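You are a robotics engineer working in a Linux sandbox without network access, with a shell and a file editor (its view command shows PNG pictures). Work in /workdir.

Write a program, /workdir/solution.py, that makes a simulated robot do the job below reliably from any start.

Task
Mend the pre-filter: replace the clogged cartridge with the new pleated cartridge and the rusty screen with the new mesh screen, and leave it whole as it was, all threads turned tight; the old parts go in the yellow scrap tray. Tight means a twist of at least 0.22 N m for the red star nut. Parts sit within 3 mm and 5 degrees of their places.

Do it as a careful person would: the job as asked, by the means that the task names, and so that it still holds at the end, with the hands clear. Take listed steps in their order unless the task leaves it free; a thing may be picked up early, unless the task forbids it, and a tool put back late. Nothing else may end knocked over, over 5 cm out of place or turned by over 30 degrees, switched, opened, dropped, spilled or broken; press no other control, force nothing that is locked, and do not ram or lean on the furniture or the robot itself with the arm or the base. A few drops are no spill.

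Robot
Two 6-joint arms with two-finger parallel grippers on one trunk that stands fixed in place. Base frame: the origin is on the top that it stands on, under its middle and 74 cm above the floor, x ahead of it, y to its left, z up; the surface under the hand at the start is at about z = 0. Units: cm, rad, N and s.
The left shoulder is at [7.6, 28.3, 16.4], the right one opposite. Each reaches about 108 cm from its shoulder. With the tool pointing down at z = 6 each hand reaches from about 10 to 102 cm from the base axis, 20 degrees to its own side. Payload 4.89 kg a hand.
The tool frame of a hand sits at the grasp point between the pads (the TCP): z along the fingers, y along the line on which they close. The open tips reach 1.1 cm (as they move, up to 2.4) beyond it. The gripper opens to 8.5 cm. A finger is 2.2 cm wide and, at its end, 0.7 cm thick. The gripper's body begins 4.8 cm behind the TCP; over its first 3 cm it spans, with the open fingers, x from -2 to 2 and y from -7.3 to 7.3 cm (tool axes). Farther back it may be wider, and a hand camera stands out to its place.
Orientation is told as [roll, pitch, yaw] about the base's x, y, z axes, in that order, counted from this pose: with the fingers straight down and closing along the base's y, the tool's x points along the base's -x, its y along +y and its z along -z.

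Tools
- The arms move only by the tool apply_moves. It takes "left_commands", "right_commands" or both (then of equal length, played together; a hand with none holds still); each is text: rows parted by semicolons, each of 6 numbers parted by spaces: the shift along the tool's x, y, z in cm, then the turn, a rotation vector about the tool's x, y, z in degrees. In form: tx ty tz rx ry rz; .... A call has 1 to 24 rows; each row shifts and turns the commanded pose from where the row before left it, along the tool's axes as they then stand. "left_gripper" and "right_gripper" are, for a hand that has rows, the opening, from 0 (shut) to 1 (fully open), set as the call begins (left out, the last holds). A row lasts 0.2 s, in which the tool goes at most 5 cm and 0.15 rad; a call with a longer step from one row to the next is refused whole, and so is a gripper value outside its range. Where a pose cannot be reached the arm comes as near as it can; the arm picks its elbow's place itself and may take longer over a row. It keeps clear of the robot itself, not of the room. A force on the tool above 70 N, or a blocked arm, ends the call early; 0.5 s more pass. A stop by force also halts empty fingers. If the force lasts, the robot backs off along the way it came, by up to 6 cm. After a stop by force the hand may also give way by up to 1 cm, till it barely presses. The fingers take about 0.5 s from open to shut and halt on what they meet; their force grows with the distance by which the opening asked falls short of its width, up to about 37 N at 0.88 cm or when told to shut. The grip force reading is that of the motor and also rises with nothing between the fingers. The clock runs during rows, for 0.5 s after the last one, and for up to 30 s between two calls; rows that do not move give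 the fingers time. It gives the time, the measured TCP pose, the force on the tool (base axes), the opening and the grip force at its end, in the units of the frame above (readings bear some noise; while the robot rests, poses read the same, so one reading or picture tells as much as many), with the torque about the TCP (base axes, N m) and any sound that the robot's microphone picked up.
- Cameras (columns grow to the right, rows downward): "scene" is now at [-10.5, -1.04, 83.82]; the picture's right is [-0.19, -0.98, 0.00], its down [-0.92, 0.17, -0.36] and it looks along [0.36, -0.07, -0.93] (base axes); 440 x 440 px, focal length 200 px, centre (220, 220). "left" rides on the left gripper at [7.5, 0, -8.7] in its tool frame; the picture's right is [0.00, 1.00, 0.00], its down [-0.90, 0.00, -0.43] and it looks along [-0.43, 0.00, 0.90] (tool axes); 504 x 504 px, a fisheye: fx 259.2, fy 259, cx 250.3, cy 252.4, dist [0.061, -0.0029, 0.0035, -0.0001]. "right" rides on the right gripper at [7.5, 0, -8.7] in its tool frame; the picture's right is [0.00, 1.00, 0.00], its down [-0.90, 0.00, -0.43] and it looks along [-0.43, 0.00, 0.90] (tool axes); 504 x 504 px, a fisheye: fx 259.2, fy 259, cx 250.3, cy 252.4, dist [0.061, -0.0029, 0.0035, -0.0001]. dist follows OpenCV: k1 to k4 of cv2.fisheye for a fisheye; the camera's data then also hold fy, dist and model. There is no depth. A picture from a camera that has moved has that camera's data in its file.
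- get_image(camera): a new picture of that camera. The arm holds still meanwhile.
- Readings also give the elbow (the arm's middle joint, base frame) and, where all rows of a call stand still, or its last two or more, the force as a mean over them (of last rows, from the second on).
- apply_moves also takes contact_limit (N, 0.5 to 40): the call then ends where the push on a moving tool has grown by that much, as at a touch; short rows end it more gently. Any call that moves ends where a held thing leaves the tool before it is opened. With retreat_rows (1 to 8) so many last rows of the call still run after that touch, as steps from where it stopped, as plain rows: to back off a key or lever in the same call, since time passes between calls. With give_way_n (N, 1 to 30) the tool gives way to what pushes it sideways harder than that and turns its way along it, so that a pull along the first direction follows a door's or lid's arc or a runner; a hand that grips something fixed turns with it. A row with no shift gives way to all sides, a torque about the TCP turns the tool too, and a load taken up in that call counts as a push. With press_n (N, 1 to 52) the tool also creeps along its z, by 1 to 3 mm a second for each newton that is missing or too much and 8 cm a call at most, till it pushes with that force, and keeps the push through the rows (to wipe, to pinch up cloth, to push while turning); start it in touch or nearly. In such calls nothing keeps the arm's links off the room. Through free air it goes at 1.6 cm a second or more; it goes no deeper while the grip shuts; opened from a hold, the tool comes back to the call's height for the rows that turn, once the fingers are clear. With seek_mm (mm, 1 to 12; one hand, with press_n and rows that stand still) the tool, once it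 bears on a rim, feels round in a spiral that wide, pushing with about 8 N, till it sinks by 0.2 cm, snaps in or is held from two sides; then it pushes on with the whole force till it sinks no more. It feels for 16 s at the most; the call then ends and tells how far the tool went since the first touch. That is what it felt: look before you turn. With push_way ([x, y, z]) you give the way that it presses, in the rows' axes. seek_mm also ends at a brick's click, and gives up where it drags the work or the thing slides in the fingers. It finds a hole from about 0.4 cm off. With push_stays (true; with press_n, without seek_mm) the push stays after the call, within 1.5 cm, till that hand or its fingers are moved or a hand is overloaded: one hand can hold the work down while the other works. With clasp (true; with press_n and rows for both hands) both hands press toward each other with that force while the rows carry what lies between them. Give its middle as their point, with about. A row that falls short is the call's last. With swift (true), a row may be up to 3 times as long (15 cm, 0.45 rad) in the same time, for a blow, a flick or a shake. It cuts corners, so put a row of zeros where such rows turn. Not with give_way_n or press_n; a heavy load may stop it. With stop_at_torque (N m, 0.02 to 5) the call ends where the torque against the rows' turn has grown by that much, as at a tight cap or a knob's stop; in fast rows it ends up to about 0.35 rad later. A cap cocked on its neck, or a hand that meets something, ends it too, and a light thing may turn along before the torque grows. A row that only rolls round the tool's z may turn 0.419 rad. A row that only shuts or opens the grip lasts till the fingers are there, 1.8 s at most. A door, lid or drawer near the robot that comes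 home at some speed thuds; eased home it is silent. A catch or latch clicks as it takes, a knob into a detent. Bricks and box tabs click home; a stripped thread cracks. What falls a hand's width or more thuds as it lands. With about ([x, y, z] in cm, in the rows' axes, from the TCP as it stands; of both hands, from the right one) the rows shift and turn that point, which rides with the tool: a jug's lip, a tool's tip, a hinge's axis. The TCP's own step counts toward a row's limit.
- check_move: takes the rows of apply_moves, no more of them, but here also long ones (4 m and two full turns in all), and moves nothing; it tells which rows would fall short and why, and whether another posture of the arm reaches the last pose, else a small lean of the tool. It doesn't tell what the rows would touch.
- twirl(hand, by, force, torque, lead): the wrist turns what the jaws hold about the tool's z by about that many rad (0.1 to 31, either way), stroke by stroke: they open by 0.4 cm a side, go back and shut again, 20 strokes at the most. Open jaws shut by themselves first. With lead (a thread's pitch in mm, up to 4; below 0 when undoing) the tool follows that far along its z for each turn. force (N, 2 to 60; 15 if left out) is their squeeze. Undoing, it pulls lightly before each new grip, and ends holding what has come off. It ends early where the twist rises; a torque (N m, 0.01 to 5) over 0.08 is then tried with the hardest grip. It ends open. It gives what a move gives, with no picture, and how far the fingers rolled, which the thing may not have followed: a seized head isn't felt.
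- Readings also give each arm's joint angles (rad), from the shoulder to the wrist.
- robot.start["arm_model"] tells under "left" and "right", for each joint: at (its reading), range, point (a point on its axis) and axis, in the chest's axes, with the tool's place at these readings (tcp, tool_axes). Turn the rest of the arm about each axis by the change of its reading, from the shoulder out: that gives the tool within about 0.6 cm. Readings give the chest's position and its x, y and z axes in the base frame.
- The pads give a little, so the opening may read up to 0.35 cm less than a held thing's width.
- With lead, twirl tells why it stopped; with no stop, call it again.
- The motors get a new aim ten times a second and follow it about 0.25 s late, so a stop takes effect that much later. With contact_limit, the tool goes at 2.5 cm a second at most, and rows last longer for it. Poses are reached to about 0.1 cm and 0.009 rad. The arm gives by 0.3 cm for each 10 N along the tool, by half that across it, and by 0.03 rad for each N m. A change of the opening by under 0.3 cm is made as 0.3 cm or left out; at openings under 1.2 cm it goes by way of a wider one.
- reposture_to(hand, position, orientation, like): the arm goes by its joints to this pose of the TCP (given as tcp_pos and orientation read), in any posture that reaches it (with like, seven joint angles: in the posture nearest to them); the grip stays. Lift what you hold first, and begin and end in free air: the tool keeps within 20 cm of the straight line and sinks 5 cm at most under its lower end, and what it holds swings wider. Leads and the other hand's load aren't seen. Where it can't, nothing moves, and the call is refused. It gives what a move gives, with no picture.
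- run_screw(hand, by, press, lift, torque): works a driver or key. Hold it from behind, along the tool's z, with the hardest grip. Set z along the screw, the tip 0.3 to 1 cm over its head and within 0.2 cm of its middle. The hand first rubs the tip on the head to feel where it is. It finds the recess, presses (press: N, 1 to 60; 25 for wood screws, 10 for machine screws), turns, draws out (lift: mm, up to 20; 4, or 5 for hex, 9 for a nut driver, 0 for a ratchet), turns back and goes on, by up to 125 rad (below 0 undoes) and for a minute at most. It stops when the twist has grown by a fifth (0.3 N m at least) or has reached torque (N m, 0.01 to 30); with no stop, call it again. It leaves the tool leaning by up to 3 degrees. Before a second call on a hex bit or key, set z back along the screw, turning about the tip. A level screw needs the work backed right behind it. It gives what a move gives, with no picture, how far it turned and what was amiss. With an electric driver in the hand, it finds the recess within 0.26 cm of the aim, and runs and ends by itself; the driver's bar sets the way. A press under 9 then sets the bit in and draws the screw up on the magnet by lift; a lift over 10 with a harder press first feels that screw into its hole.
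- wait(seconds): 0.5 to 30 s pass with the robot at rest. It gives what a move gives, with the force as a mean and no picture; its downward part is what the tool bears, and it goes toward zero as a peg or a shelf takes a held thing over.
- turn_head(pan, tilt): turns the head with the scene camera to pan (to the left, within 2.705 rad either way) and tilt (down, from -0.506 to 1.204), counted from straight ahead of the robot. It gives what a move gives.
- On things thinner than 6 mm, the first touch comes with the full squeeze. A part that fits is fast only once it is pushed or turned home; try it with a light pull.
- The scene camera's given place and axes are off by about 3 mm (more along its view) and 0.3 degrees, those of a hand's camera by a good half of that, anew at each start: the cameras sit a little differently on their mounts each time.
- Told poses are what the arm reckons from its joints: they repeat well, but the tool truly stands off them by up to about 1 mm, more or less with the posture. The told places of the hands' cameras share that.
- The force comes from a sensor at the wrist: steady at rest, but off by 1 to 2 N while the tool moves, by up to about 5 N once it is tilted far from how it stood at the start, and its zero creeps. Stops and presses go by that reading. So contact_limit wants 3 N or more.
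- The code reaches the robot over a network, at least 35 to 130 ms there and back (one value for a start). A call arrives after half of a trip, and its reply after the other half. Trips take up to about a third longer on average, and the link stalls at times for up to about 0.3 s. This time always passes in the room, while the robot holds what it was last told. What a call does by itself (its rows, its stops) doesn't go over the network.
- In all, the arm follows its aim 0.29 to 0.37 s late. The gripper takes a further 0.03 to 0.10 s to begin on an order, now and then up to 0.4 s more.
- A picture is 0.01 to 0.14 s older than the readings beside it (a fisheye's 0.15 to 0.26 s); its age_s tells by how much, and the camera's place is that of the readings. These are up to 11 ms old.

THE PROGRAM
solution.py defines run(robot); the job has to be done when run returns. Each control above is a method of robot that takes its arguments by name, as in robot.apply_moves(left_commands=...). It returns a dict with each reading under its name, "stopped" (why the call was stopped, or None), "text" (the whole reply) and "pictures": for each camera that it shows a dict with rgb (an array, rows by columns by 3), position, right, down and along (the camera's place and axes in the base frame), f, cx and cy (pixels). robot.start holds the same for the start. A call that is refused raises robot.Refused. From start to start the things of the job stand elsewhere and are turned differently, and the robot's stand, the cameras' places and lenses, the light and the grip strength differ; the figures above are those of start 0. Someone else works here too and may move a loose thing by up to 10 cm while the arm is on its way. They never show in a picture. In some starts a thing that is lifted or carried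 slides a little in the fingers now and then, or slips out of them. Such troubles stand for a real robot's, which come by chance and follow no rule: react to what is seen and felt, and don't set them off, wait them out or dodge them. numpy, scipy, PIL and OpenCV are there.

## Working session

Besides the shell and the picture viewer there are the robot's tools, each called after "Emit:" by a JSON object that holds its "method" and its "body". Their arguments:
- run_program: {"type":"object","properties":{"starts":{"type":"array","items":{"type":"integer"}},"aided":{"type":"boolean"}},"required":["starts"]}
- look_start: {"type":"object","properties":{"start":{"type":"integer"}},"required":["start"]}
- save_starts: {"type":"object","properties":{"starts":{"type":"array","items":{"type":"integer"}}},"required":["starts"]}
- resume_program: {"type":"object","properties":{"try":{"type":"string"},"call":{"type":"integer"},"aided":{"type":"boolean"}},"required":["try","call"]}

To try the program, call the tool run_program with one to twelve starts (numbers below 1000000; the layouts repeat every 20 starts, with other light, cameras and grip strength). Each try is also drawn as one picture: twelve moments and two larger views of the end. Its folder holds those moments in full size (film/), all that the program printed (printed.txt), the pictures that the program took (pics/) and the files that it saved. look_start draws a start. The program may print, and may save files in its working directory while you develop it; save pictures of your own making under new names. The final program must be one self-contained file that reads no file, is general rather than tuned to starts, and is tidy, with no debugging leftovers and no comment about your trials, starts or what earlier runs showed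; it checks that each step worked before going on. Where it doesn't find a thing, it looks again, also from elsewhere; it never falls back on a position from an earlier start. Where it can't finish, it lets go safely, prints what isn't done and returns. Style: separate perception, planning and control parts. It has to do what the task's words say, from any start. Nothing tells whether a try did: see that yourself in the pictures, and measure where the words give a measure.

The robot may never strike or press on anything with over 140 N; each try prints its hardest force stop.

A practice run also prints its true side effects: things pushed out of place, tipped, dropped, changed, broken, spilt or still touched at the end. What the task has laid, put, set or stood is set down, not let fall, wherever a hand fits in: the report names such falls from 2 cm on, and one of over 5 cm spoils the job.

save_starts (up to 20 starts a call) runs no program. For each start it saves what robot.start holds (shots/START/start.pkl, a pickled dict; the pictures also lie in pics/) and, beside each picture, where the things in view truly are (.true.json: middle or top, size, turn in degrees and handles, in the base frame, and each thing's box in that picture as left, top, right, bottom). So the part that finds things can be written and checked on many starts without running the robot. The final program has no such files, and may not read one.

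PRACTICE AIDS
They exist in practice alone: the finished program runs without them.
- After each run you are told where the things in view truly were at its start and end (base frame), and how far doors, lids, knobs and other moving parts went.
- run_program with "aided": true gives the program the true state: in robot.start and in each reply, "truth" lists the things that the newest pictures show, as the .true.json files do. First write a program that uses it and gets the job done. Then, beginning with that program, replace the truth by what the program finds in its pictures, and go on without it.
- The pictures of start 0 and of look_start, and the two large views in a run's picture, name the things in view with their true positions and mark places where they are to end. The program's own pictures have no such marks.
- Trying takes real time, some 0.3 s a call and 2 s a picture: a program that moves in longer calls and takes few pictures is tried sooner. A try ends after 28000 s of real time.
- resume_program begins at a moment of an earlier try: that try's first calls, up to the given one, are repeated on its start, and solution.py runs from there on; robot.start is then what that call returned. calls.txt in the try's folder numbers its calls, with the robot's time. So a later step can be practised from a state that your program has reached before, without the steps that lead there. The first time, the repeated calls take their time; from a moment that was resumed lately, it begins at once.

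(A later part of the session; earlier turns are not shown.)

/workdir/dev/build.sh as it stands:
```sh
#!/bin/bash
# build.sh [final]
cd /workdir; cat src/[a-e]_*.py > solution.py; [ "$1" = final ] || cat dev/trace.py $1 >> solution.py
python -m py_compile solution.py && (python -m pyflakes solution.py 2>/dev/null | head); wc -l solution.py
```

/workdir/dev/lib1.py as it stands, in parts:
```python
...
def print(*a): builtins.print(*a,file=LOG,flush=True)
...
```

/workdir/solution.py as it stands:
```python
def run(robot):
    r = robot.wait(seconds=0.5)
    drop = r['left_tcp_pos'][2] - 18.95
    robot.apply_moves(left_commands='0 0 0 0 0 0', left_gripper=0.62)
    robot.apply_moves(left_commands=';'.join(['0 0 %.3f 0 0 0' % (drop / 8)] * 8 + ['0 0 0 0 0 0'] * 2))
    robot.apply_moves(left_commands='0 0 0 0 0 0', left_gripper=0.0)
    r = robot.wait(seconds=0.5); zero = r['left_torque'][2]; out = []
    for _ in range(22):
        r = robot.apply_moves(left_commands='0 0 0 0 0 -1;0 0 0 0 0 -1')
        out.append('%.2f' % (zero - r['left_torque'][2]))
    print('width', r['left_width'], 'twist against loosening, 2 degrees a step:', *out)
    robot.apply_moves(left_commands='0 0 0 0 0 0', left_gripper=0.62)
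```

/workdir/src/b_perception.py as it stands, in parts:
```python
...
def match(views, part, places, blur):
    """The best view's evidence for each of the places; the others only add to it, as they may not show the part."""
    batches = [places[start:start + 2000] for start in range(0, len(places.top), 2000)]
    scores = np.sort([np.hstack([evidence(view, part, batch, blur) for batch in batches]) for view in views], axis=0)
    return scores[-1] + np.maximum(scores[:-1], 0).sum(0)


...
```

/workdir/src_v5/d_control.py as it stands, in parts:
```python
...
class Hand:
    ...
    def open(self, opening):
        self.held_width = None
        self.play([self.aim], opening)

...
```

Emit:
{"method": "resume_program", "body": {"try": "021_start113", "call": 315}}

```text
start 113: the program ran to its end; ended at 624 s after 28 calls; force stops 0; side effects: none; picture: runs/024_start113/film.png
truly, at the start (base frame, cm): pleated cartridge middle [26.4, 24.8, 3.4], turned 149.0 degrees; mesh screen middle [11.6, 16.7, 2.9], turned 83.0 degrees; clear sight dome middle [17.0, 0.5, 9.9], turned -90.0 degrees; black sealing collar middle [17.0, 0.5, 15.8], turned -90.0 degrees; red star nut middle [17.0, 0.5, 17.2], turned -90.0 degrees; clogged cartridge middle [17.0, 0.5, 7.4], turned -90.0 degrees; rusty screen middle [17.0, 0.5, 12.4], turned -90.0 degrees; scrap tray top [17.0, -19.0, 1.0], turned -90.0 degrees; pre-filter leaflet middle [49.9, 10.2, 13.3], turned -73.0 degrees
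truly, at the end (base frame, cm): pleated cartridge middle [17.0, 0.5, 7.4], turned 159.0 degrees; mesh screen middle [17.0, 0.4, 12.4], turned 84.0 degrees; clear sight dome middle [17.0, 0.4, 10.0], turned -88.0 degrees; black sealing collar middle [17.1, 0.4, 15.8], turned -88.0 degrees; red star nut middle [17.0, 0.4, 17.2], turned -52.0 degrees; clogged cartridge middle [19.7, -20.0, 3.8], turned -111.0 degrees; rusty screen middle [13.6, -18.0, 3.3], turned -91.0 degrees; scrap tray top [17.0, -19.0, 1.0], turned -90.0 degrees; brass pre-filter head middle [17.0, 0.4, 9.2], turned -90.0 degrees; blue service board middle [17.0, 0.5, 0.3], turned -90.0 degrees; yellow scrap tray middle [17.0, -19.0, 2.1], turned -90.0 degrees; pre-filter leaflet middle [49.9, 10.2, 13.3], turned -73.0 degrees
width 3.31 twist against loosening, 2 degrees a step: 0.32 0.26 0.22 0.19 0.15 0.12 0.13 0.10 0.08 0.06 0.04 0.05 0.04 0.04 0.04 0.03 0.03 0.02 0.03 0.02 0.04 0.03
```

Emit:
{"method": "resume_program", "body": {"try": "022_start218", "call": 381}}

```text
start 218: the program ran to its end; ended at 736 s after 28 calls; force stops 0; side effects: none; picture: runs/025_start218/film.png
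truly, at the start (base frame, cm): pleated cartridge middle [14.2, 22.0, 3.4], turned 154.0 degrees; mesh screen middle [28.7, 24.0, 2.6], turned -172.0 degrees; clear sight dome middle [17.0, 0.5, 9.9], turned -90.0 degrees; black sealing collar middle [17.0, 0.5, 15.8], turned -90.0 degrees; red star nut middle [17.0, 0.5, 17.2], turned -90.0 degrees; clogged cartridge middle [17.0, 0.5, 7.4], turned -90.0 degrees; rusty screen middle [17.0, 0.5, 12.4], turned -90.0 degrees; scrap tray top [17.0, -19.0, 1.0], turned -90.0 degrees; pre-filter leaflet middle [50.2, 8.5, 13.3], turned -86.0 degrees
truly, at the end (base frame, cm): pleated cartridge middle [17.1, 0.4, 7.4], turned 154.0 degrees; mesh screen middle [17.1, 0.3, 12.4], turned -164.0 degrees; clear sight dome middle [17.1, 0.4, 10.0], turned -90.0 degrees; black sealing collar middle [17.2, 0.4, 15.8], turned -32.0 degrees; red star nut middle [17.1, 0.4, 17.2], turned 0.0 degrees; clogged cartridge middle [19.8, -19.9, 3.8], turned -111.0 degrees; rusty screen middle [13.7, -18.1, 3.3], turned -90.0 degrees; scrap tray top [17.0, -19.0, 1.0], turned -90.0 degrees; brass pre-filter head middle [17.1, 0.4, 9.2], turned -90.0 degrees; blue service board middle [17.0, 0.4, 0.3], turned -90.0 degrees; yellow scrap tray middle [17.0, -19.0, 2.1], turned -90.0 degrees; pre-filter leaflet middle [50.2, 8.5, 13.3], turned -86.0 degrees
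width 3.35 twist against loosening, 2 degrees a step: 0.37 0.32 0.28 0.21 0.17 0.13 0.16 0.14 0.08 0.10 0.08 0.07 0.08 0.06 0.06 0.04 0.06 0.05 0.06 0.06 0.04 0.03
```

```bash
cd /workdir; dev/build.sh final; cmp solution.py final_v5.py && md5sum solution.py; tail -12 solution.py
```

```text
1519 solution.py
d8aba1fb12d4cbe451c3276610911a32  solution.py


def run(robot):
    job = Job(robot)
    steps = list(job.steps())
    for done, (_, step) in enumerate(steps):
        try:
            step()
        except (Trouble, robot.Refused) as trouble:
            print(f'Stopped: {trouble}. Not done: {"; ".join(name for name, _ in steps[done:])}.')
            break
    job.withdraw()
```

Emit:
{"method": "run_program", "body": {"starts": [329,330,331,332,333,334,335,336,337,338,339,340]}}

```text
start 329: the program ran to its end; ended at 587 s after 311 calls; force stops 0; side effects: none; picture: runs/026_start329/film.png
truly, at the start (base frame, cm): pleated cartridge middle [9.8, 10.8, 3.4], turned 172.0 degrees; mesh screen middle [16.6, 22.5, 2.9], turned 18.0 degrees; clear sight dome middle [17.0, 0.5, 9.9], turned -90.0 degrees; black sealing collar middle [17.0, 0.5, 15.8], turned -90.0 degrees; red star nut middle [17.0, 0.5, 17.2], turned -90.0 degrees; clogged cartridge middle [17.0, 0.5, 7.4], turned -90.0 degrees; rusty screen middle [17.0, 0.5, 12.4], turned -90.0 degrees; scrap tray top [17.0, -19.0, 1.0], turned -90.0 degrees; pre-filter leaflet middle [48.6, 7.7, 13.3], turned -88.0 degrees
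truly, at the end (base frame, cm): mesh screen middle [17.0, 0.4, 12.4], turned 19.0 degrees; clear sight dome middle [17.1, 0.4, 9.9], turned -95.0 degrees; black sealing collar middle [17.1, 0.4, 15.8], turned -88.0 degrees; red star nut middle [17.0, 0.4, 17.2], turned -93.0 degrees; clogged cartridge middle [19.8, -18.3, 3.8], turned -91.0 degrees; rusty screen middle [13.6, -20.1, 3.3], turned -92.0 degrees; scrap tray top [17.0, -19.0, 1.0], turned -90.0 degrees; brass pre-filter head middle [17.0, 0.4, 9.2], turned -90.0 degrees; blue service board middle [17.0, 0.4, 0.3], turned -90.0 degrees; yellow scrap tray middle [17.0, -19.0, 2.1], turned -90.0 degrees; pre-filter leaflet middle [48.6, 7.7, 13.3], turned -88.0 degrees

start 330: the program ran to its end; ended at 696 s after 374 calls; force stops 0; side effects: none; picture: runs/026_start330/film.png
truly, at the start (base frame, cm): pleated cartridge middle [8.6, 14.0, 3.4], turned -68.0 degrees; mesh screen middle [21.6, 17.5, 2.9], turned 90.0 degrees; clear sight dome middle [17.0, 0.5, 9.9], turned -90.0 degrees; black sealing collar middle [17.0, 0.5, 15.8], turned -90.0 degrees; red star nut middle [17.0, 0.5, 17.2], turned -90.0 degrees; clogged cartridge middle [17.0, 0.5, 7.4], turned -90.0 degrees; rusty screen middle [17.0, 0.5, 12.4], turned -90.0 degrees; scrap tray top [17.0, -19.0, 1.0], turned -90.0 degrees; pre-filter leaflet middle [49.5, 6.1, 13.3], turned -86.0 degrees
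truly, at the end (base frame, cm): mesh screen middle [17.0, 0.4, 12.4], turned 92.0 degrees; clear sight dome middle [17.1, 0.4, 9.9], turned -161.0 degrees; black sealing collar middle [17.1, 0.4, 15.8], turned -89.0 degrees; red star nut middle [17.1, 0.4, 17.2], turned -62.0 degrees; clogged cartridge middle [20.0, -18.2, 3.8], turned -91.0 degrees; rusty screen middle [13.8, -20.1, 3.3], turned -91.0 degrees; scrap tray top [17.0, -19.0, 1.0], turned -90.0 degrees; brass pre-filter head middle [17.1, 0.4, 9.2], turned -90.0 degrees; blue service board middle [17.0, 0.5, 0.3], turned -90.0 degrees; yellow scrap tray middle [17.0, -19.0, 2.1], turned -90.0 degrees; pre-filter leaflet middle [49.6, 6.1, 13.3], turned -86.0 degrees

start 331: the program ran to its end; ended at 614 s after 331 calls; force stops 0; side effects: none; picture: runs/026_start331/film.png
truly, at the start (base frame, cm): pleated cartridge middle [25.6, 22.7, 3.4], turned 95.0 degrees; mesh screen middle [11.9, 23.9, 2.9], turned -3.0 degrees; clear sight dome middle [17.0, 5.5, 9.9], turned -90.0 degrees; black sealing collar middle [17.0, 5.5, 15.8], turned -90.0 degrees; red star nut middle [17.0, 5.5, 17.2], turned -90.0 degrees; clogged cartridge middle [17.0, 5.5, 7.4], turned -90.0 degrees; rusty screen middle [17.0, 5.5, 12.4], turned -90.0 degrees; scrap tray top [17.0, -14.0, 1.0], turned -90.0 degrees; pre-filter leaflet middle [47.5, 10.3, 13.3], turned -89.0 degrees
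truly, at the end (base frame, cm): mesh screen middle [17.1, 5.4, 12.4], turned -4.0 degrees; clear sight dome middle [17.1, 5.4, 9.9], turned -95.0 degrees; black sealing collar middle [17.1, 5.5, 15.8], turned -89.0 degrees; red star nut middle [17.1, 5.4, 17.2], turned -96.0 degrees; clogged cartridge middle [20.1, -13.3, 3.8], turned -91.0 degrees; rusty screen middle [14.1, -15.1, 3.3], turned -91.0 degrees; scrap tray top [17.0, -14.0, 1.0], turned -90.0 degrees; brass pre-filter head middle [17.1, 5.4, 9.2], turned -90.0 degrees; blue service board middle [17.0, 5.5, 0.3], turned -90.0 degrees; yellow scrap tray middle [17.0, -14.0, 2.1], turned -90.0 degrees; pre-filter leaflet middle [47.5, 10.3, 13.3], turned -89.0 degrees

start 332: the program ran to its end; ended at 587 s after 309 calls; force stops 0; side effects: none; picture: runs/026_start332/film.png
truly, at the start (base frame, cm): pleated cartridge middle [13.0, 19.4, 3.4], turned 170.0 degrees; mesh screen middle [22.6, 24.9, 2.9], turned 8.0 degrees; clear sight dome middle [17.0, 0.5, 9.9], turned -90.0 degrees; black sealing collar middle [17.0, 0.5, 15.8], turned -90.0 degrees; red star nut middle [17.0, 0.5, 17.2], turned -90.0 degrees; clogged cartridge middle [17.0, 0.5, 7.4], turned -90.0 degrees; rusty screen middle [17.0, 0.5, 12.4], turned -90.0 degrees; scrap tray top [17.0, -19.0, 1.0], turned -90.0 degrees; pre-filter leaflet middle [46.4, 9.8, 13.3], turned -88.0 degrees
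truly, at the end (base frame, cm): mesh screen middle [17.0, 0.4, 12.4], turned 8.0 degrees; clear sight dome middle [17.1, 0.5, 9.9], turned -91.0 degrees; black sealing collar middle [17.1, 0.5, 15.8], turned -88.0 degrees; red star nut middle [17.0, 0.5, 17.2], turned -153.0 degrees; clogged cartridge middle [19.9, -19.9, 3.7], turned -110.0 degrees; rusty screen middle [13.7, -17.8, 3.2], turned -91.0 degrees; scrap tray top [17.0, -19.0, 1.0], turned -90.0 degrees; brass pre-filter head middle [17.0, 0.5, 9.2], turned -90.0 degrees; blue service board middle [17.0, 0.5, 0.3], turned -90.0 degrees; yellow scrap tray middle [17.0, -19.0, 2.1], turned -90.0 degrees; pre-filter leaflet middle [46.4, 9.8, 13.3], turned -88.0 degrees

start 333: the program ran to its end; ended at 607 s after 316 calls; force stops 0; side effects: none; picture: runs/026_start333/film.png
truly, at the start (base frame, cm): pleated cartridge middle [26.4, 24.8, 3.4], turned 149.0 degrees; mesh screen middle [11.6, 16.7, 2.9], turned 83.0 degrees; clear sight dome middle [17.0, 0.5, 9.9], turned -90.0 degrees; black sealing collar middle [17.0, 0.5, 15.8], turned -90.0 degrees; red star nut middle [17.0, 0.5, 17.2], turned -90.0 degrees; clogged cartridge middle [17.0, 0.5, 7.4], turned -90.0 degrees; rusty screen middle [17.0, 0.5, 12.4], turned -90.0 degrees; scrap tray top [17.0, -19.0, 1.0], turned -90.0 degrees; pre-filter leaflet middle [49.9, 10.2, 13.3], turned -73.0 degrees
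truly, at the end (base frame, cm): mesh screen middle [17.0, 0.4, 12.4], turned 84.0 degrees; clear sight dome middle [17.1, 0.5, 9.9], turned -91.0 degrees; black sealing collar middle [17.0, 0.5, 15.8], turned -91.0 degrees; red star nut middle [17.0, 0.5, 17.2], turned -153.0 degrees; clogged cartridge middle [20.0, -20.1, 3.8], turned -110.0 degrees; rusty screen middle [13.9, -17.9, 3.3], turned -91.0 degrees; scrap tray top [17.0, -19.0, 1.0], turned -90.0 degrees; brass pre-filter head middle [17.0, 0.5, 9.2], turned -90.0 degrees; blue service board middle [17.0, 0.5, 0.3], turned -90.0 degrees; yellow scrap tray middle [17.0, -19.0, 2.1], turned -90.0 degrees; pre-filter leaflet middle [49.9, 10.2, 13.3], turned -73.0 degrees

start 334: the program ran to its end; ended at 681 s after 364 calls; force stops 0; side effects: none; picture: runs/026_start334/film.png
truly, at the start (base frame, cm): pleated cartridge middle [27.8, 22.1, 3.2], turned 158.0 degrees; mesh screen middle [13.9, 21.4, 2.9], turned -175.0 degrees; clear sight dome middle [17.0, 0.5, 9.9], turned -90.0 degrees; red star nut middle [17.0, 0.5, 17.2], turned -90.0 degrees; clogged cartridge middle [17.0, 0.5, 7.4], turned -90.0 degrees; rusty screen middle [17.0, 0.5, 12.4], turned -90.0 degrees; scrap tray top [17.0, -19.0, 1.0], turned -90.0 degrees; pre-filter leaflet middle [48.6, 2.2, 13.3], turned -89.0 degrees
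truly, at the end (base frame, cm): mesh screen middle [17.1, 0.4, 12.4], turned -176.0 degrees; clear sight dome middle [17.2, 0.4, 9.9], turned -92.0 degrees; black sealing collar middle [17.2, 0.4, 15.8], turned -89.0 degrees; red star nut middle [17.2, 0.4, 17.2], turned -156.0 degrees; clogged cartridge middle [20.2, -17.9, 3.8], turned -93.0 degrees; rusty screen middle [14.1, -19.8, 3.3], turned -92.0 degrees; scrap tray top [17.0, -19.0, 1.0], turned -90.0 degrees; brass pre-filter head middle [17.2, 0.4, 9.2], turned -91.0 degrees; blue service board middle [17.0, 0.4, 0.3], turned -90.0 degrees; yellow scrap tray middle [17.0, -19.0, 2.1], turned -90.0 degrees; pre-filter leaflet middle [48.6, 2.2, 13.3], turned -89.0 degrees

start 335: the program ran to its end; ended at 631 s after 339 calls; force stops 0; side effects: none; picture: runs/026_start335/film.png
truly, at the start (base frame, cm): pleated cartridge middle [9.9, 14.2, 3.4], turned -150.0 degrees; mesh screen middle [28.9, 20.5, 2.6], turned 92.0 degrees; clear sight dome middle [17.0, 0.5, 9.9], turned -90.0 degrees; red star nut middle [17.0, 0.5, 17.2], turned -90.0 degrees; clogged cartridge middle [17.0, 0.5, 7.4], turned -90.0 degrees; rusty screen middle [17.0, 0.5, 12.4], turned -90.0 degrees; scrap tray top [17.0, -19.0, 1.0], turned -90.0 degrees; pre-filter leaflet middle [49.2, 7.2, 13.3], turned -97.0 degrees
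truly, at the end (base frame, cm): mesh screen middle [17.0, 0.5, 12.4], turned 111.0 degrees; clear sight dome middle [17.0, 0.4, 9.9], turned -91.0 degrees; black sealing collar middle [17.0, 0.5, 15.8], turned -91.0 degrees; red star nut middle [17.0, 0.5, 17.2], turned -146.0 degrees; clogged cartridge middle [20.5, -19.8, 3.8], turned -111.0 degrees; rusty screen middle [14.2, -17.8, 3.3], turned -90.0 degrees; scrap tray top [17.0, -19.0, 1.0], turned -90.0 degrees; brass pre-filter head middle [17.0, 0.5, 9.2], turned -90.0 degrees; blue service board middle [17.0, 0.5, 0.3], turned -90.0 degrees; yellow scrap tray middle [17.0, -19.0, 2.1], turned -90.0 degrees; pre-filter leaflet middle [49.2, 7.2, 13.3], turned -97.0 degrees

start 336: the program ran to its end; ended at 797 s after 451 calls; force stops 0; side effects: none; picture: runs/026_start336/film.png
truly, at the start (base frame, cm): pleated cartridge middle [8.8, 10.4, 3.4], turned -110.0 degrees; mesh screen middle [26.7, 16.4, 2.9], turned -14.0 degrees; clear sight dome middle [17.0, -4.5, 9.9], turned -90.0 degrees; black sealing collar middle [17.0, -4.5, 15.8], turned -90.0 degrees; red star nut middle [17.0, -4.5, 17.2], turned -90.0 degrees; clogged cartridge middle [17.0, -4.5, 7.4], turned -90.0 degrees; rusty screen middle [17.0, -4.5, 12.4], turned -90.0 degrees; scrap tray top [17.0, -24.0, 1.0], turned -90.0 degrees; pre-filter leaflet middle [48.6, -4.3, 13.3], turned -87.0 degrees
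truly, at the end (base frame, cm): mesh screen middle [17.0, -4.5, 12.4], turned -9.0 degrees; clear sight dome middle [17.1, -4.5, 9.9], turned -91.0 degrees; black sealing collar middle [17.1, -4.5, 15.8], turned 56.0 degrees; red star nut middle [17.0, -4.5, 17.2], turned -158.0 degrees; clogged cartridge middle [20.3, -22.8, 3.8], turned -91.0 degrees; rusty screen middle [14.0, -24.5, 3.3], turned -80.0 degrees; scrap tray top [17.0, -24.0, 1.0], turned -90.0 degrees; brass pre-filter head middle [17.0, -4.5, 9.2], turned -90.0 degrees; blue service board middle [17.0, -4.5, 0.3], turned -90.0 degrees; yellow scrap tray middle [17.0, -24.0, 2.1], turned -90.0 degrees; pre-filter leaflet middle [48.7, -4.3, 13.3], turned -86.0 degrees

start 337: the program ran to its end; ended at 636 s after 326 calls; force stops 0; side effects: none; picture: runs/026_start337/film.png
truly, at the start (base frame, cm): pleated cartridge middle [27.8, 18.3, 3.2], turned 42.0 degrees; mesh screen middle [15.1, 21.4, 2.9], turned -64.0 degrees; clear sight dome middle [17.0, 0.5, 9.9], turned -90.0 degrees; red star nut middle [17.0, 0.5, 17.2], turned -90.0 degrees; clogged cartridge middle [17.0, 0.5, 7.4], turned -90.0 degrees; rusty screen middle [17.0, 0.5, 12.4], turned -90.0 degrees; scrap tray top [17.0, -19.0, 1.0], turned -90.0 degrees; pre-filter leaflet middle [49.4, 4.8, 13.3], turned -86.0 degrees
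truly, at the end (base frame, cm): mesh screen middle [16.9, 0.4, 12.4], turned -65.0 degrees; clear sight dome middle [17.0, 0.3, 9.9], turned -91.0 degrees; black sealing collar middle [17.0, 0.4, 15.8], turned -89.0 degrees; red star nut middle [17.0, 0.4, 17.2], turned -99.0 degrees; clogged cartridge middle [20.3, -18.0, 3.8], turned -91.0 degrees; rusty screen middle [14.1, -20.0, 3.3], turned -91.0 degrees; scrap tray top [17.0, -19.0, 1.0], turned -90.0 degrees; brass pre-filter head middle [17.0, 0.4, 9.2], turned -90.0 degrees; blue service board middle [17.0, 0.5, 0.3], turned -90.0 degrees; yellow scrap tray middle [17.0, -19.0, 2.1], turned -90.0 degrees; pre-filter leaflet middle [49.4, 4.8, 13.3], turned -86.0 degrees

start 338: the program ran to its end; ended at 660 s after 351 calls; force stops 0; side effects: none; picture: runs/026_start338/film.png
truly, at the start (base frame, cm): pleated cartridge middle [14.2, 22.0, 3.4], turned 154.0 degrees; mesh screen middle [28.7, 24.0, 2.6], turned -172.0 degrees; clear sight dome middle [17.0, 0.5, 9.9], turned -90.0 degrees; black sealing collar middle [17.0, 0.5, 15.8], turned -90.0 degrees; red star nut middle [17.0, 0.5, 17.2], turned -90.0 degrees; clogged cartridge middle [17.0, 0.5, 7.4], turned -90.0 degrees; rusty screen middle [17.0, 0.5, 12.4], turned -90.0 degrees; scrap tray top [17.0, -19.0, 1.0], turned -90.0 degrees; pre-filter leaflet middle [50.2, 8.5, 13.3], turned -86.0 degrees
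truly, at the end (base frame, cm): mesh screen middle [16.9, 0.5, 12.4], turned -165.0 degrees; clear sight dome middle [17.0, 0.6, 9.9], turned -92.0 degrees; black sealing collar middle [16.9, 0.5, 15.8], turned -88.0 degrees; red star nut middle [17.0, 0.6, 17.2], turned -151.0 degrees; clogged cartridge middle [20.2, -18.6, 3.8], turned -90.0 degrees; rusty screen middle [13.9, -20.2, 3.3], turned -90.0 degrees; scrap tray top [17.0, -19.0, 1.0], turned -90.0 degrees; brass pre-filter head middle [17.0, 0.6, 9.2], turned -90.0 degrees; blue service board middle [17.0, 0.5, 0.3], turned -90.0 degrees; yellow scrap tray middle [17.0, -19.0, 2.1], turned -90.0 degrees; pre-filter leaflet middle [50.2, 8.5, 13.3], turned -86.0 degrees

start 339: the program ran to its end; ended at 590 s after 325 calls; force stops 0; side effects: none; picture: runs/026_start339/film.png
truly, at the start (base frame, cm): pleated cartridge middle [20.0, 14.5, 3.4], turned -90.0 degrees; mesh screen middle [12.2, 24.6, 2.9], turned 13.0 degrees; clear sight dome middle [17.0, 0.5, 9.9], turned -90.0 degrees; red star nut middle [17.0, 0.5, 17.2], turned -90.0 degrees; clogged cartridge middle [17.0, 0.5, 7.4], turned -90.0 degrees; rusty screen middle [17.0, 0.5, 12.4], turned -90.0 degrees; scrap tray top [17.0, -19.0, 1.0], turned -90.0 degrees; pre-filter leaflet middle [47.7, 4.6, 13.3], turned -92.0 degrees
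truly, at the end (base frame, cm): mesh screen middle [16.9, 0.6, 12.4], turned 13.0 degrees; clear sight dome middle [17.0, 0.5, 9.9], turned -79.0 degrees; black sealing collar middle [17.0, 0.5, 15.8], turned -88.0 degrees; red star nut middle [17.0, 0.6, 17.2], turned -152.0 degrees; clogged cartridge middle [20.0, -17.8, 3.8], turned -89.0 degrees; rusty screen middle [13.7, -19.6, 3.3], turned -90.0 degrees; scrap tray top [17.0, -19.0, 1.0], turned -90.0 degrees; brass pre-filter head middle [17.0, 0.6, 9.2], turned -89.0 degrees; blue service board middle [17.0, 0.5, 0.3], turned -90.0 degrees; yellow scrap tray middle [17.0, -19.0, 2.1], turned -90.0 degrees; pre-filter leaflet middle [47.7, 4.6, 13.3], turned -92.0 degrees

start 340: the program ran to its end; ended at 618 s after 326 calls; force stops 0; side effects: none; picture: runs/026_start340/film.png
truly, at the start (base frame, cm): pleated cartridge middle [29.0, 24.7, 3.1], turned -138.0 degrees; mesh screen middle [10.0, 22.1, 2.9], turned 160.0 degrees; clear sight dome middle [17.0, 0.5, 9.9], turned -90.0 degrees; black sealing collar middle [17.0, 0.5, 15.8], turned -90.0 degrees; red star nut middle [17.0, 0.5, 17.2], turned -90.0 degrees; clogged cartridge middle [17.0, 0.5, 7.4], turned -90.0 degrees; rusty screen middle [17.0, 0.5, 12.4], turned -90.0 degrees; scrap tray top [17.0, -19.0, 1.0], turned -90.0 degrees; pre-filter leaflet middle [49.2, 2.1, 13.3], turned -88.0 degrees; brass pre-filter head middle [17.0, 0.5, 9.2], turned -90.0 degrees
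truly, at the end (base frame, cm): mesh screen middle [16.9, 0.5, 12.4], turned 160.0 degrees; clear sight dome middle [16.9, 0.6, 9.9], turned -91.0 degrees; black sealing collar middle [16.9, 0.5, 15.8], turned -88.0 degrees; red star nut middle [16.9, 0.5, 17.2], turned -146.0 degrees; clogged cartridge middle [19.9, -17.6, 3.8], turned -90.0 degrees; rusty screen middle [13.7, -19.3, 3.3], turned -90.0 degrees; scrap tray top [17.0, -19.0, 1.0], turned -90.0 degrees; brass pre-filter head middle [16.9, 0.5, 9.2], turned -90.0 degrees; blue service board middle [17.0, 0.5, 0.3], turned -90.0 degrees; yellow scrap tray middle [17.0, -19.0, 2.1], turned -90.0 degrees; pre-filter leaflet middle [49.2, 2.1, 13.3], turned -88.0 degrees
```

```bash
cd /workdir; md5sum solution.py runs/022_start217/solution.py runs/026_start340/solution.py; cat runs/02[26]_*/printed.txt | wc -c; python - <<'E'
import glob,re
for r in sorted(glob.glob('runs/022_*')+glob.glob('runs/026_*')):
    C=[l.split() for l in open(r+'/calls.txt') if re.match(r'\d+ ',l)]
    waits=[(int(c[0]),float(c[1])) for p,c in zip(C,C[1:]) if c[3]=='wait' and float(c[1])-float(p[1])>2.9]
    shots=[int(c[0]) for c in C if c[3]=='get_image']
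    print(r[-3:],'pics',len(shots),'3 s rests (slip recovery):',waits,[sum(s<w for s in shots) for w,_ in waits])
E
ls runs/026_start336/pics | head -8
```

```text
d8aba1fb12d4cbe451c3276610911a32  solution.py
d8aba1fb12d4cbe451c3276610911a32  runs/022_start217/solution.py
d8aba1fb12d4cbe451c3276610911a32  runs/026_start340/solution.py
0
217 pics 43 3 s rests (slip recovery): [] []
218 pics 42 3 s rests (slip recovery): [(69, 139.5)] [7]
219 pics 33 3 s rests (slip recovery): [] []
220 pics 36 3 s rests (slip recovery): [] []
221 pics 33 3 s rests (slip recovery): [] []
222 pics 48 3 s rests (slip recovery): [(77, 156.9), (119, 224.8)] [7, 14]
223 pics 33 3 s rests (slip recovery): [] []
224 pics 43 3 s rests (slip recovery): [] []
225 pics 33 3 s rests (slip recovery): [] []
226 pics 36 3 s rests (slip recovery): [] []
227 pics 36 3 s rests (slip recovery): [] []
228 pics 36 3 s rests (slip recovery): [] []
329 pics 33 3 s rests (slip recovery): [] []
330 pics 47 3 s rests (slip recovery): [(209, 379.9)] [31]
331 pics 33 3 s rests (slip recovery): [] []
332 pics 33 3 s rests (slip recovery): [] []
333 pics 33 3 s rests (slip recovery): [] []
334 pics 42 3 s rests (slip recovery): [(77, 158.4)] [7]
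335 pics 36 3 s rests (slip recovery): [] []
336 pics 63 3 s rests (slip recovery): [(261, 470.4)] [31]
337 pics 37 3 s rests (slip recovery): [] []
338 pics 41 3 s rests (slip recovery): [] []
339 pics 33 3 s rests (slip recovery): [] []
340 pics 36 3 s rests (slip recovery): [] []
000_left.json
000_left.png
000_right.json
000_right.png
000_scene.json
000_scene.png
005_left.json
005_left.png
```

```bash
cd /workdir; python - <<'E'
import glob,cv2,numpy as np
rows=[]
for run,call in (('022_start218',69),('022_start222',77),('026_start330',209),('026_start334',77),('026_start336',261)):
    P=sorted(glob.glob(f'runs/{run}/pics/*_left.png')); k=next(i for i,p in enumerate(P) if int(p.split('/')[-1][:3])>call)
    T=[]
    for p in (P[k-1],P[k+1],P[k+2],P[k+3]):
        im=cv2.resize(cv2.imread(p)[:400,2:502],(375,300),interpolation=cv2.INTER_AREA); cv2.putText(im,run[-3:]+' call '+p.split('/')[-1][:3],(3,14),0,0.5,(0,255,255),1); T.append(im)
    rows.append(np.hstack(T))
cv2.imwrite('v/a.png',np.vstack(rows))
E
```

```text
(no output)
```

View /workdir/v/a.png

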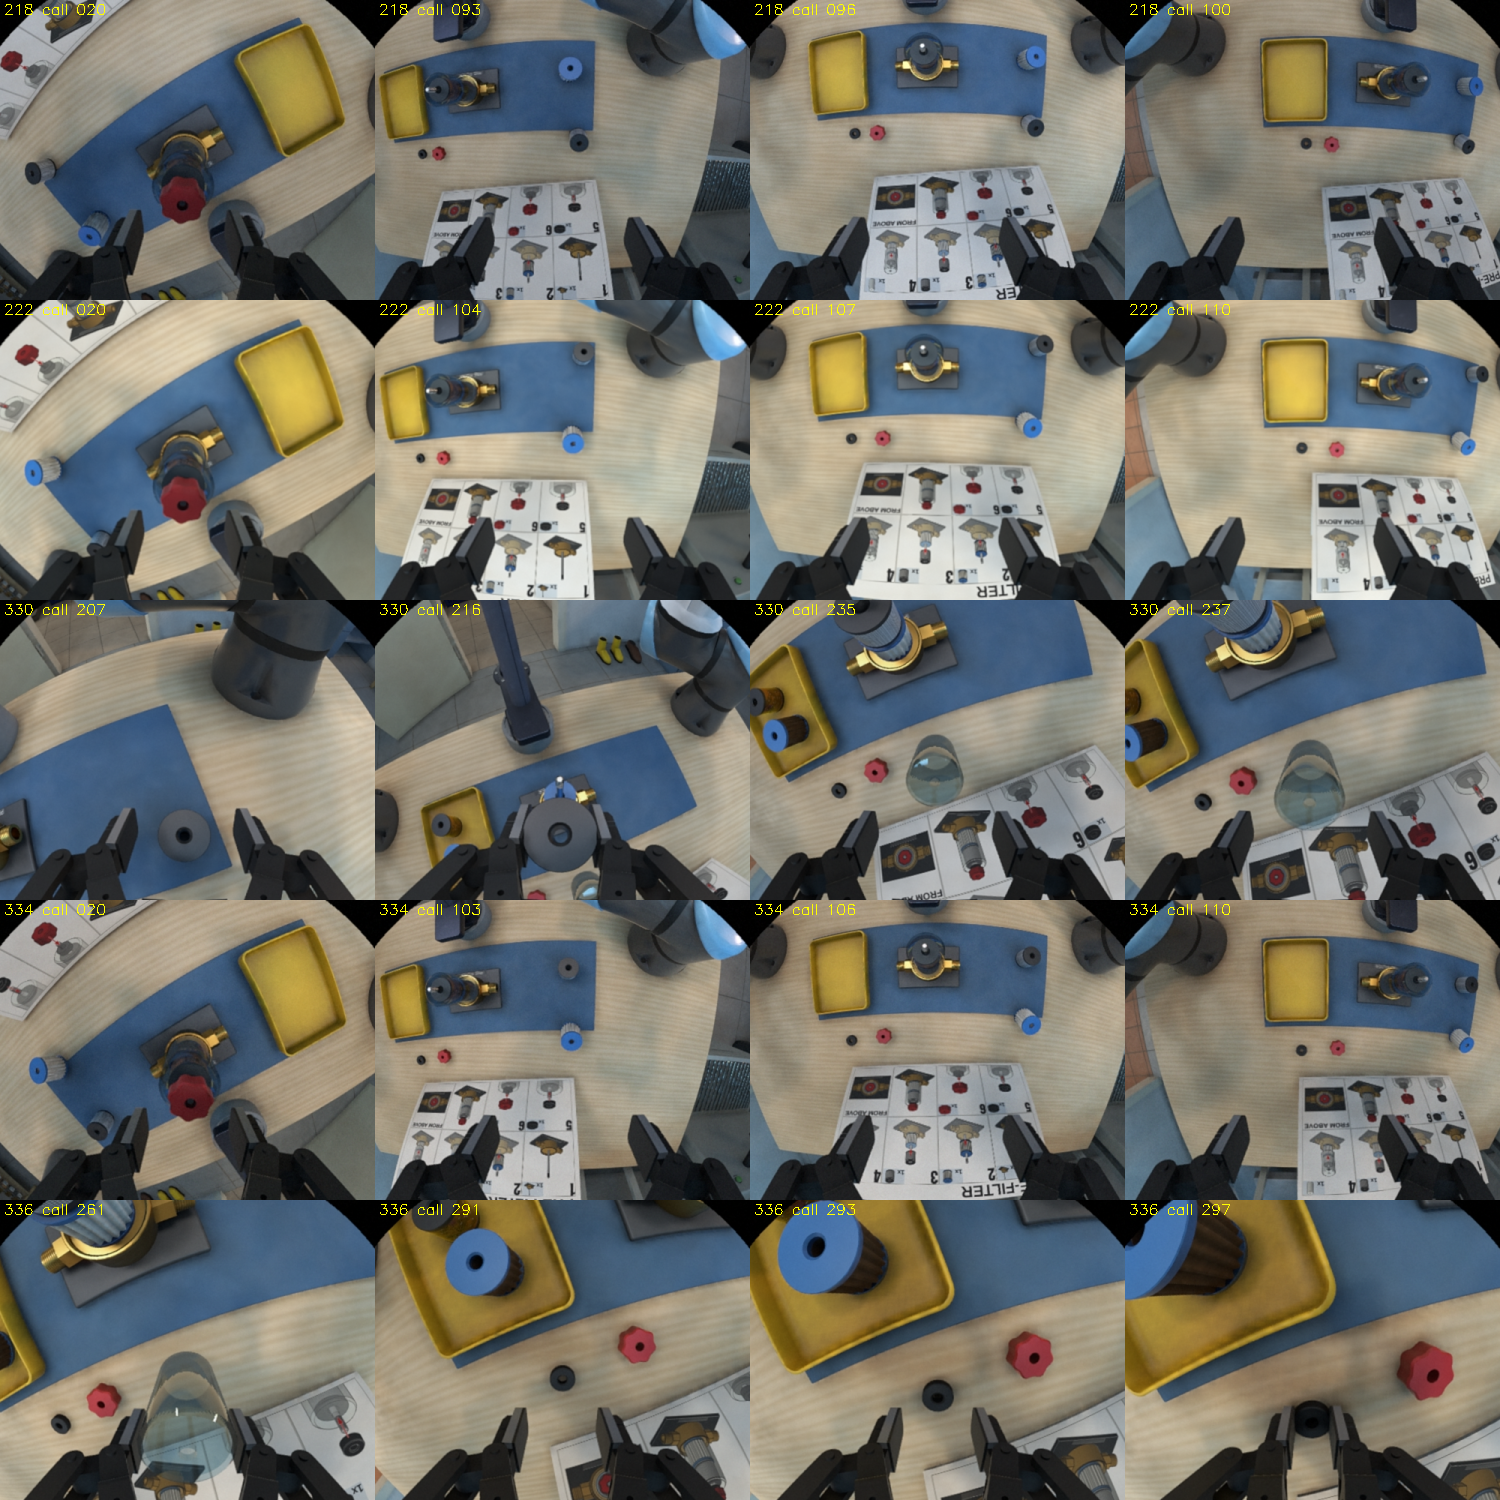

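```bash
cd /workdir; python - <<'E'
import glob,cv2,numpy as np
rows=[]
for run,n,offs in (('026_start330',31,(0,1,2,3)),('026_start336',31,(0,1,2,3)),('026_start336',31,(5,6,9,12)),('022_start222',14,(0,1,2,3))):
    P=sorted(glob.glob(f'runs/{run}/pics/*_left.png')); T=[]
    for o in offs:
        p=P[n+o]; im=cv2.resize(cv2.imread(p)[:400,2:502],(375,300),interpolation=cv2.INTER_AREA); cv2.putText(im,'%s slip%+d'%(run[-3:],o),(3,14),0,0.5,(0,255,255),1); T.append(im)
    rows.append(np.hstack(T))
cv2.imwrite('v/a.png',np.vstack(rows))
E
```

```text
(no output)
```

View /workdir/v/a.png

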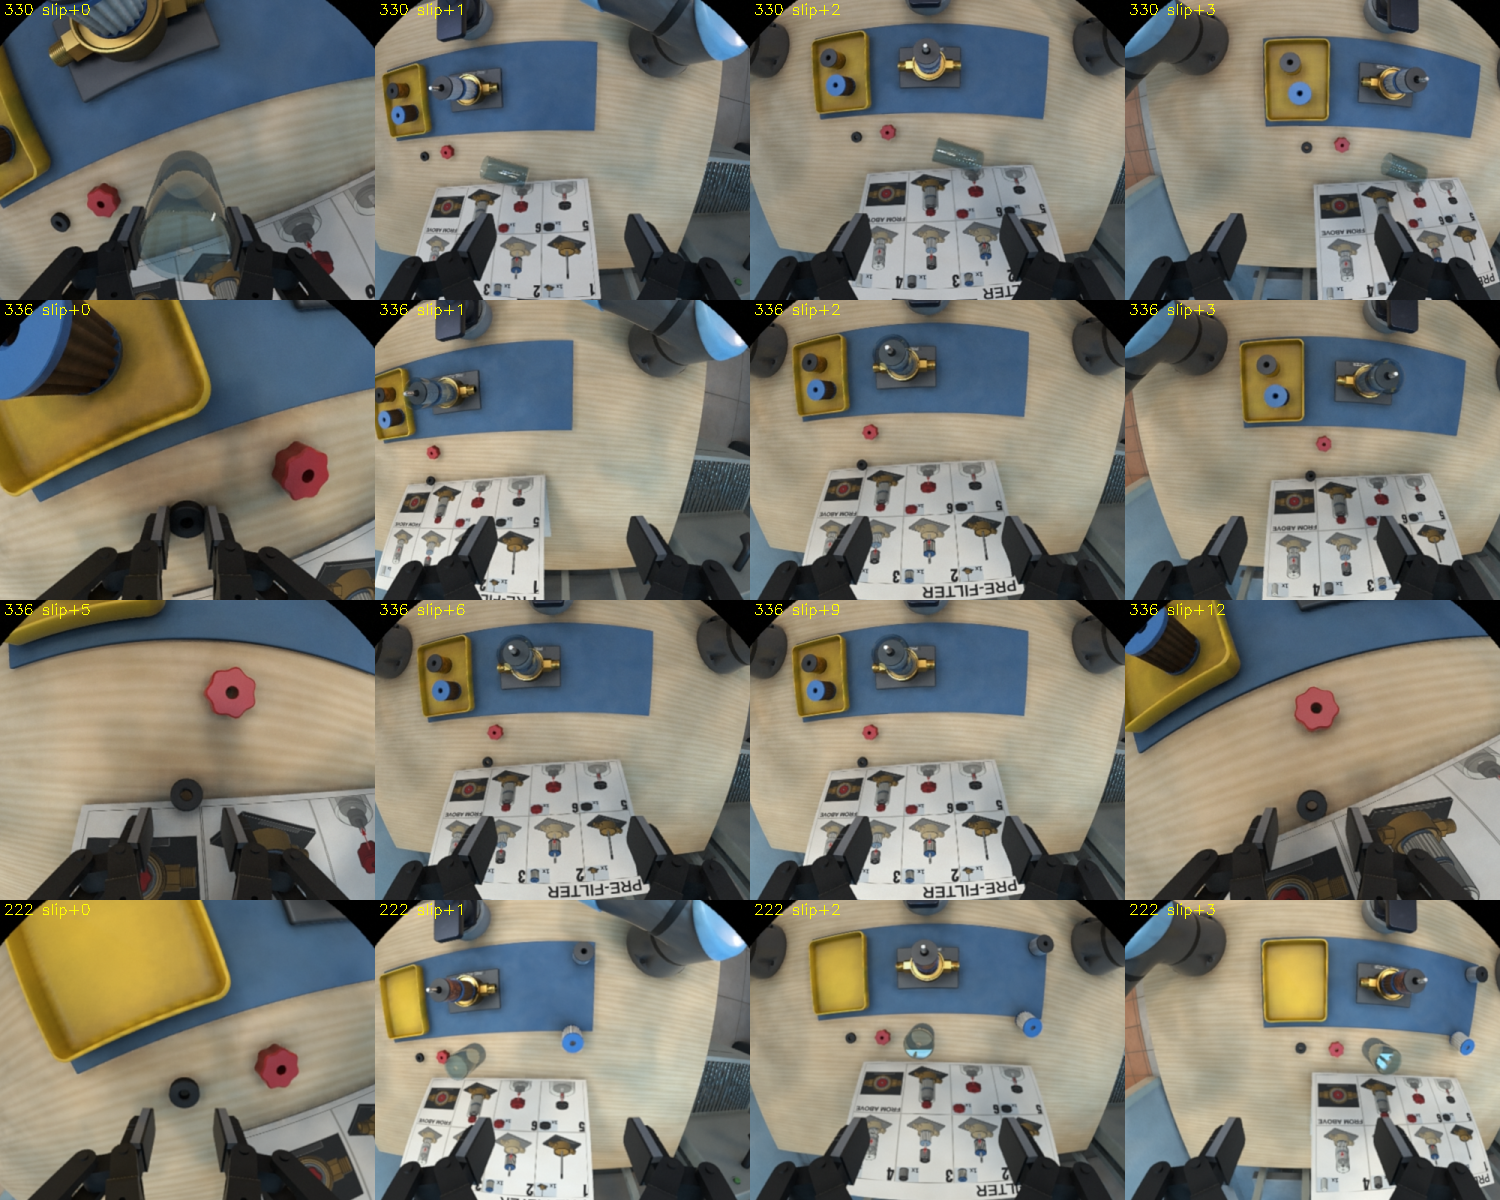

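```bash
cd /workdir; show(){ awk -v a=$2 -v b=$3 '$1>=a-1 && $1<=b {if(p) printf "%s:%s+%.1f ", $1, substr($4,1,5), $2-p; p=$2}' runs/$1/calls.txt; echo; }; for x in "022_start218 60 70" "022_start222 68 78" "026_start334 68 78" "022_start222 108 120"; do echo $x; show $x; done; echo normal; show 022_start219 62 100; head -3 runs/022_start218/calls.txt; grep -n "> park collar" -A12 runs/021_start109/log.txt | cut -c1-130
```

```text
022_start218 60 70
60:apply+1.3 61:apply+1.3 62:apply+2.7 63:apply+1.3 64:apply+2.5 65:check+0.5 66:check+0.1 67:apply+3.8 68:apply+1.1 69:wait+3.6 70:check+0.1 
022_start222 68 78
68:apply+1.3 69:apply+1.2 70:apply+2.7 71:apply+1.3 72:apply+2.5 73:check+0.5 74:check+0.1 75:apply+3.5 76:apply+1.3 77:wait+3.6 78:check+0.1 
026_start334 68 78
68:apply+1.3 69:apply+1.4 70:apply+2.7 71:apply+1.2 72:apply+2.5 73:check+0.4 74:check+0.1 75:apply+3.7 76:apply+1.4 77:wait+3.5 78:check+0.1 
022_start222 108 120
108:apply+1.5 109:apply+1.3 110:apply+1.3 111:apply+3.9 112:apply+1.8 113:apply+5.5 114:apply+2.1 115:check+0.3 116:check+0.1 117:apply+4.5 118:apply+1.4 119:wait+3.6 120:check+0.1 
normal
62:apply+4.7 63:apply+1.1 64:apply+1.7 65:get_i+0.1 66:check+0.3 67:check+0.0 68:apply+3.0 69:apply+1.3 70:apply+1.3 71:apply+1.4 72:apply+1.3 73:apply+2.7 74:apply+1.9 75:apply+2.5 76:check+0.5 77:check+0.0 78:apply+4.2 79:apply+4.7 80:apply+1.2 81:apply+1.5 82:get_i+0.0 83:check+0.4 84:check+0.1 85:apply+3.3 86:apply+1.6 87:apply+1.3 88:apply+4.0 89:apply+1.8 90:apply+5.5 91:apply+2.2 92:check+0.3 93:check+0.0 94:apply+4.6 95:apply+4.8 96:apply+1.1 97:apply+1.8 98:get_i+0.0 99:check+0.4 100:check+0.0 
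1 5.5 s apply_moves
2 7.6 s apply_moves
3 9.9 s apply_moves
114:> park collar
115-> carry_to _
116-> come_over _ 5.50
117-> travel [Q([ 31.97 -18.99   8.14] h-20 [-0.   0.4 -0. ])] 4.62
118-   #76 t158 appl p[31.95,-18.95,8.07] F[0.4,0.3,0.7] Tz0.02 w2.44  
119-< come_over G(Q([ 31.97 -18.99   2.64] h-20 [-0.   0.4 -0. ]) o4.6)
120-< carry_to G(Q([ 31.97 -18.99   2.64] h-20 [-0.   0.4 -0. ]) o4.6)
121-> set_down G(Q([ 31.97 -18.99   2.64] h-20 [-0.   0.4 -0. ]) o4.6)
122-   #77 t162 appl{contact_limit: 4.0} p[31.9,-19.01,2.61] F[0.4,0.5,1.0] Tz0.03 w2.44 STOP in row 16 (left hand): the force on 
123-> let_go
124-   #78 t163 appl{gripper: 0.47} p[31.9,-19.01,2.61] F[0.3,0.6,0.4] Tz0.02 w4.00  
125-   #79 t164 appl p[31.91,-18.96,6.65] F[0.1,0.5,-0.1] Tz0.01 w4.00  
126-   #80 shot 7
```

```bash
cd /workdir; cat > solution.py <<'E'
def run(robot):
    r = robot.start
    print(r.get('stopped'), '| width', r['left_width'], '| z', r['left_tcp_pos'][2], '| force', r['left_contact_force'], '| heard', r.get('heard'))
E
```

```text
(no output)
```

Emit:
{"method": "resume_program", "body": {"try": "022_start218", "call": 67}}

```text
start 218: the program ran to its end; ended at 135 s after 0 calls; force stops 0; side effects: none; picture: runs/027_start218/film.png
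truly, at the start (base frame, cm): pleated cartridge middle [14.2, 22.0, 3.4], turned 154.0 degrees; mesh screen middle [28.7, 24.0, 2.6], turned -172.0 degrees; clear sight dome middle [17.0, 0.5, 9.9], turned -90.0 degrees; black sealing collar middle [17.0, 0.5, 15.8], turned -90.0 degrees; red star nut middle [17.0, 0.5, 17.2], turned -90.0 degrees; clogged cartridge middle [17.0, 0.5, 7.4], turned -90.0 degrees; rusty screen middle [17.0, 0.5, 12.4], turned -90.0 degrees; scrap tray top [17.0, -19.0, 1.0], turned -90.0 degrees; pre-filter leaflet middle [50.2, 8.5, 13.3], turned -86.0 degrees
truly, at the end (base frame, cm): pleated cartridge middle [14.2, 22.0, 3.4], turned 154.0 degrees; mesh screen middle [28.7, 24.0, 2.6], turned -172.0 degrees; clear sight dome middle [17.0, 0.5, 10.0], turned -90.0 degrees; black sealing collar middle [31.0, -16.8, 0.5], turned -50.0 degrees; red star nut middle [31.1, -11.1, 0.9], turned 154.0 degrees; clogged cartridge middle [17.0, 0.5, 7.4], turned -90.0 degrees; rusty screen middle [17.0, 0.5, 12.4], turned -90.0 degrees; scrap tray top [17.0, -19.0, 1.0], turned -90.0 degrees; yellow scrap tray middle [17.0, -19.0, 2.1], turned -90.0 degrees; brass pre-filter head middle [17.0, 0.5, 9.2], turned -90.0 degrees; blue service board middle [17.0, 0.5, 0.3], turned -90.0 degrees; pre-filter leaflet middle [50.2, 8.5, 13.3], turned -86.0 degrees
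stopped in row 17 (left hand): the held thing left the tool; the commanded pose is now the measured one | width 0.0 | z 8.09 | force [-0.1, -1.0, 0.2] | heard thud
```

Emit:
{"method": "resume_program", "body": {"try": "022_start222", "call": 117}}

```text
start 222: the program ran to its end; ended at 220 s after 0 calls; force stops 0; side effects: none; picture: runs/028_start222/film.png
truly, at the start (base frame, cm): pleated cartridge middle [28.1, 22.7, 3.2], turned 70.0 degrees; mesh screen middle [10.4, 24.6, 2.9], turned 147.0 degrees; clear sight dome middle [17.0, 0.5, 9.9], turned -90.0 degrees; black sealing collar middle [17.0, 0.5, 15.8], turned -90.0 degrees; red star nut middle [17.0, 0.5, 17.2], turned -90.0 degrees; clogged cartridge middle [17.0, 0.5, 7.4], turned -90.0 degrees; rusty screen middle [17.0, 0.5, 12.4], turned -90.0 degrees; scrap tray top [17.0, -19.0, 1.0], turned -90.0 degrees; pre-filter leaflet middle [48.1, 5.3, 13.3], turned -91.0 degrees
truly, at the end (base frame, cm): pleated cartridge middle [28.1, 22.7, 3.2], turned 70.0 degrees; mesh screen middle [10.4, 24.6, 2.8], turned 147.0 degrees; clear sight dome middle [31.9, -0.8, 5.4], turned -98.0 degrees; black sealing collar middle [32.0, -18.1, 0.5], turned -87.0 degrees; red star nut middle [32.1, -9.9, 0.9], turned 87.0 degrees; clogged cartridge middle [17.0, 0.5, 7.4], turned -90.0 degrees; rusty screen middle [17.0, 0.5, 12.4], turned -90.0 degrees; scrap tray top [17.0, -19.0, 1.0], turned -90.0 degrees; pre-filter leaflet middle [48.1, 5.3, 13.3], turned -91.0 degrees; brass pre-filter head middle [17.0, 0.5, 9.2], turned -90.0 degrees; blue service board middle [17.0, 0.5, 0.3], turned -90.0 degrees; yellow scrap tray middle [17.0, -19.0, 2.1], turned -90.0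 degrees
stopped in row 19 (left hand): the held thing left the tool; the commanded pose is now the measured one | width 0.76 | z 15.13 | force [0.6, -0.3, -0.5] | heard None
```

```bash
cd /workdir; cp final_v5.py solution.py; md5sum solution.py
```

```text
d8aba1fb12d4cbe451c3276610911a32  solution.py
```

```bash
cd /workdir; cmp solution.py runs/026_start340/solution.py && echo "same file as the 24 tries"; python -m py_compile solution.py && grep -nciE "truth|pickle|debug|trial run|start [0-9]|TODO" solution.py; grep -n "^# ---" solution.py | tr -d '-'
```

```text
same file as the 24 tries
0
151:#  perception
498:#  planning
886:#  control
983:#  the job
```

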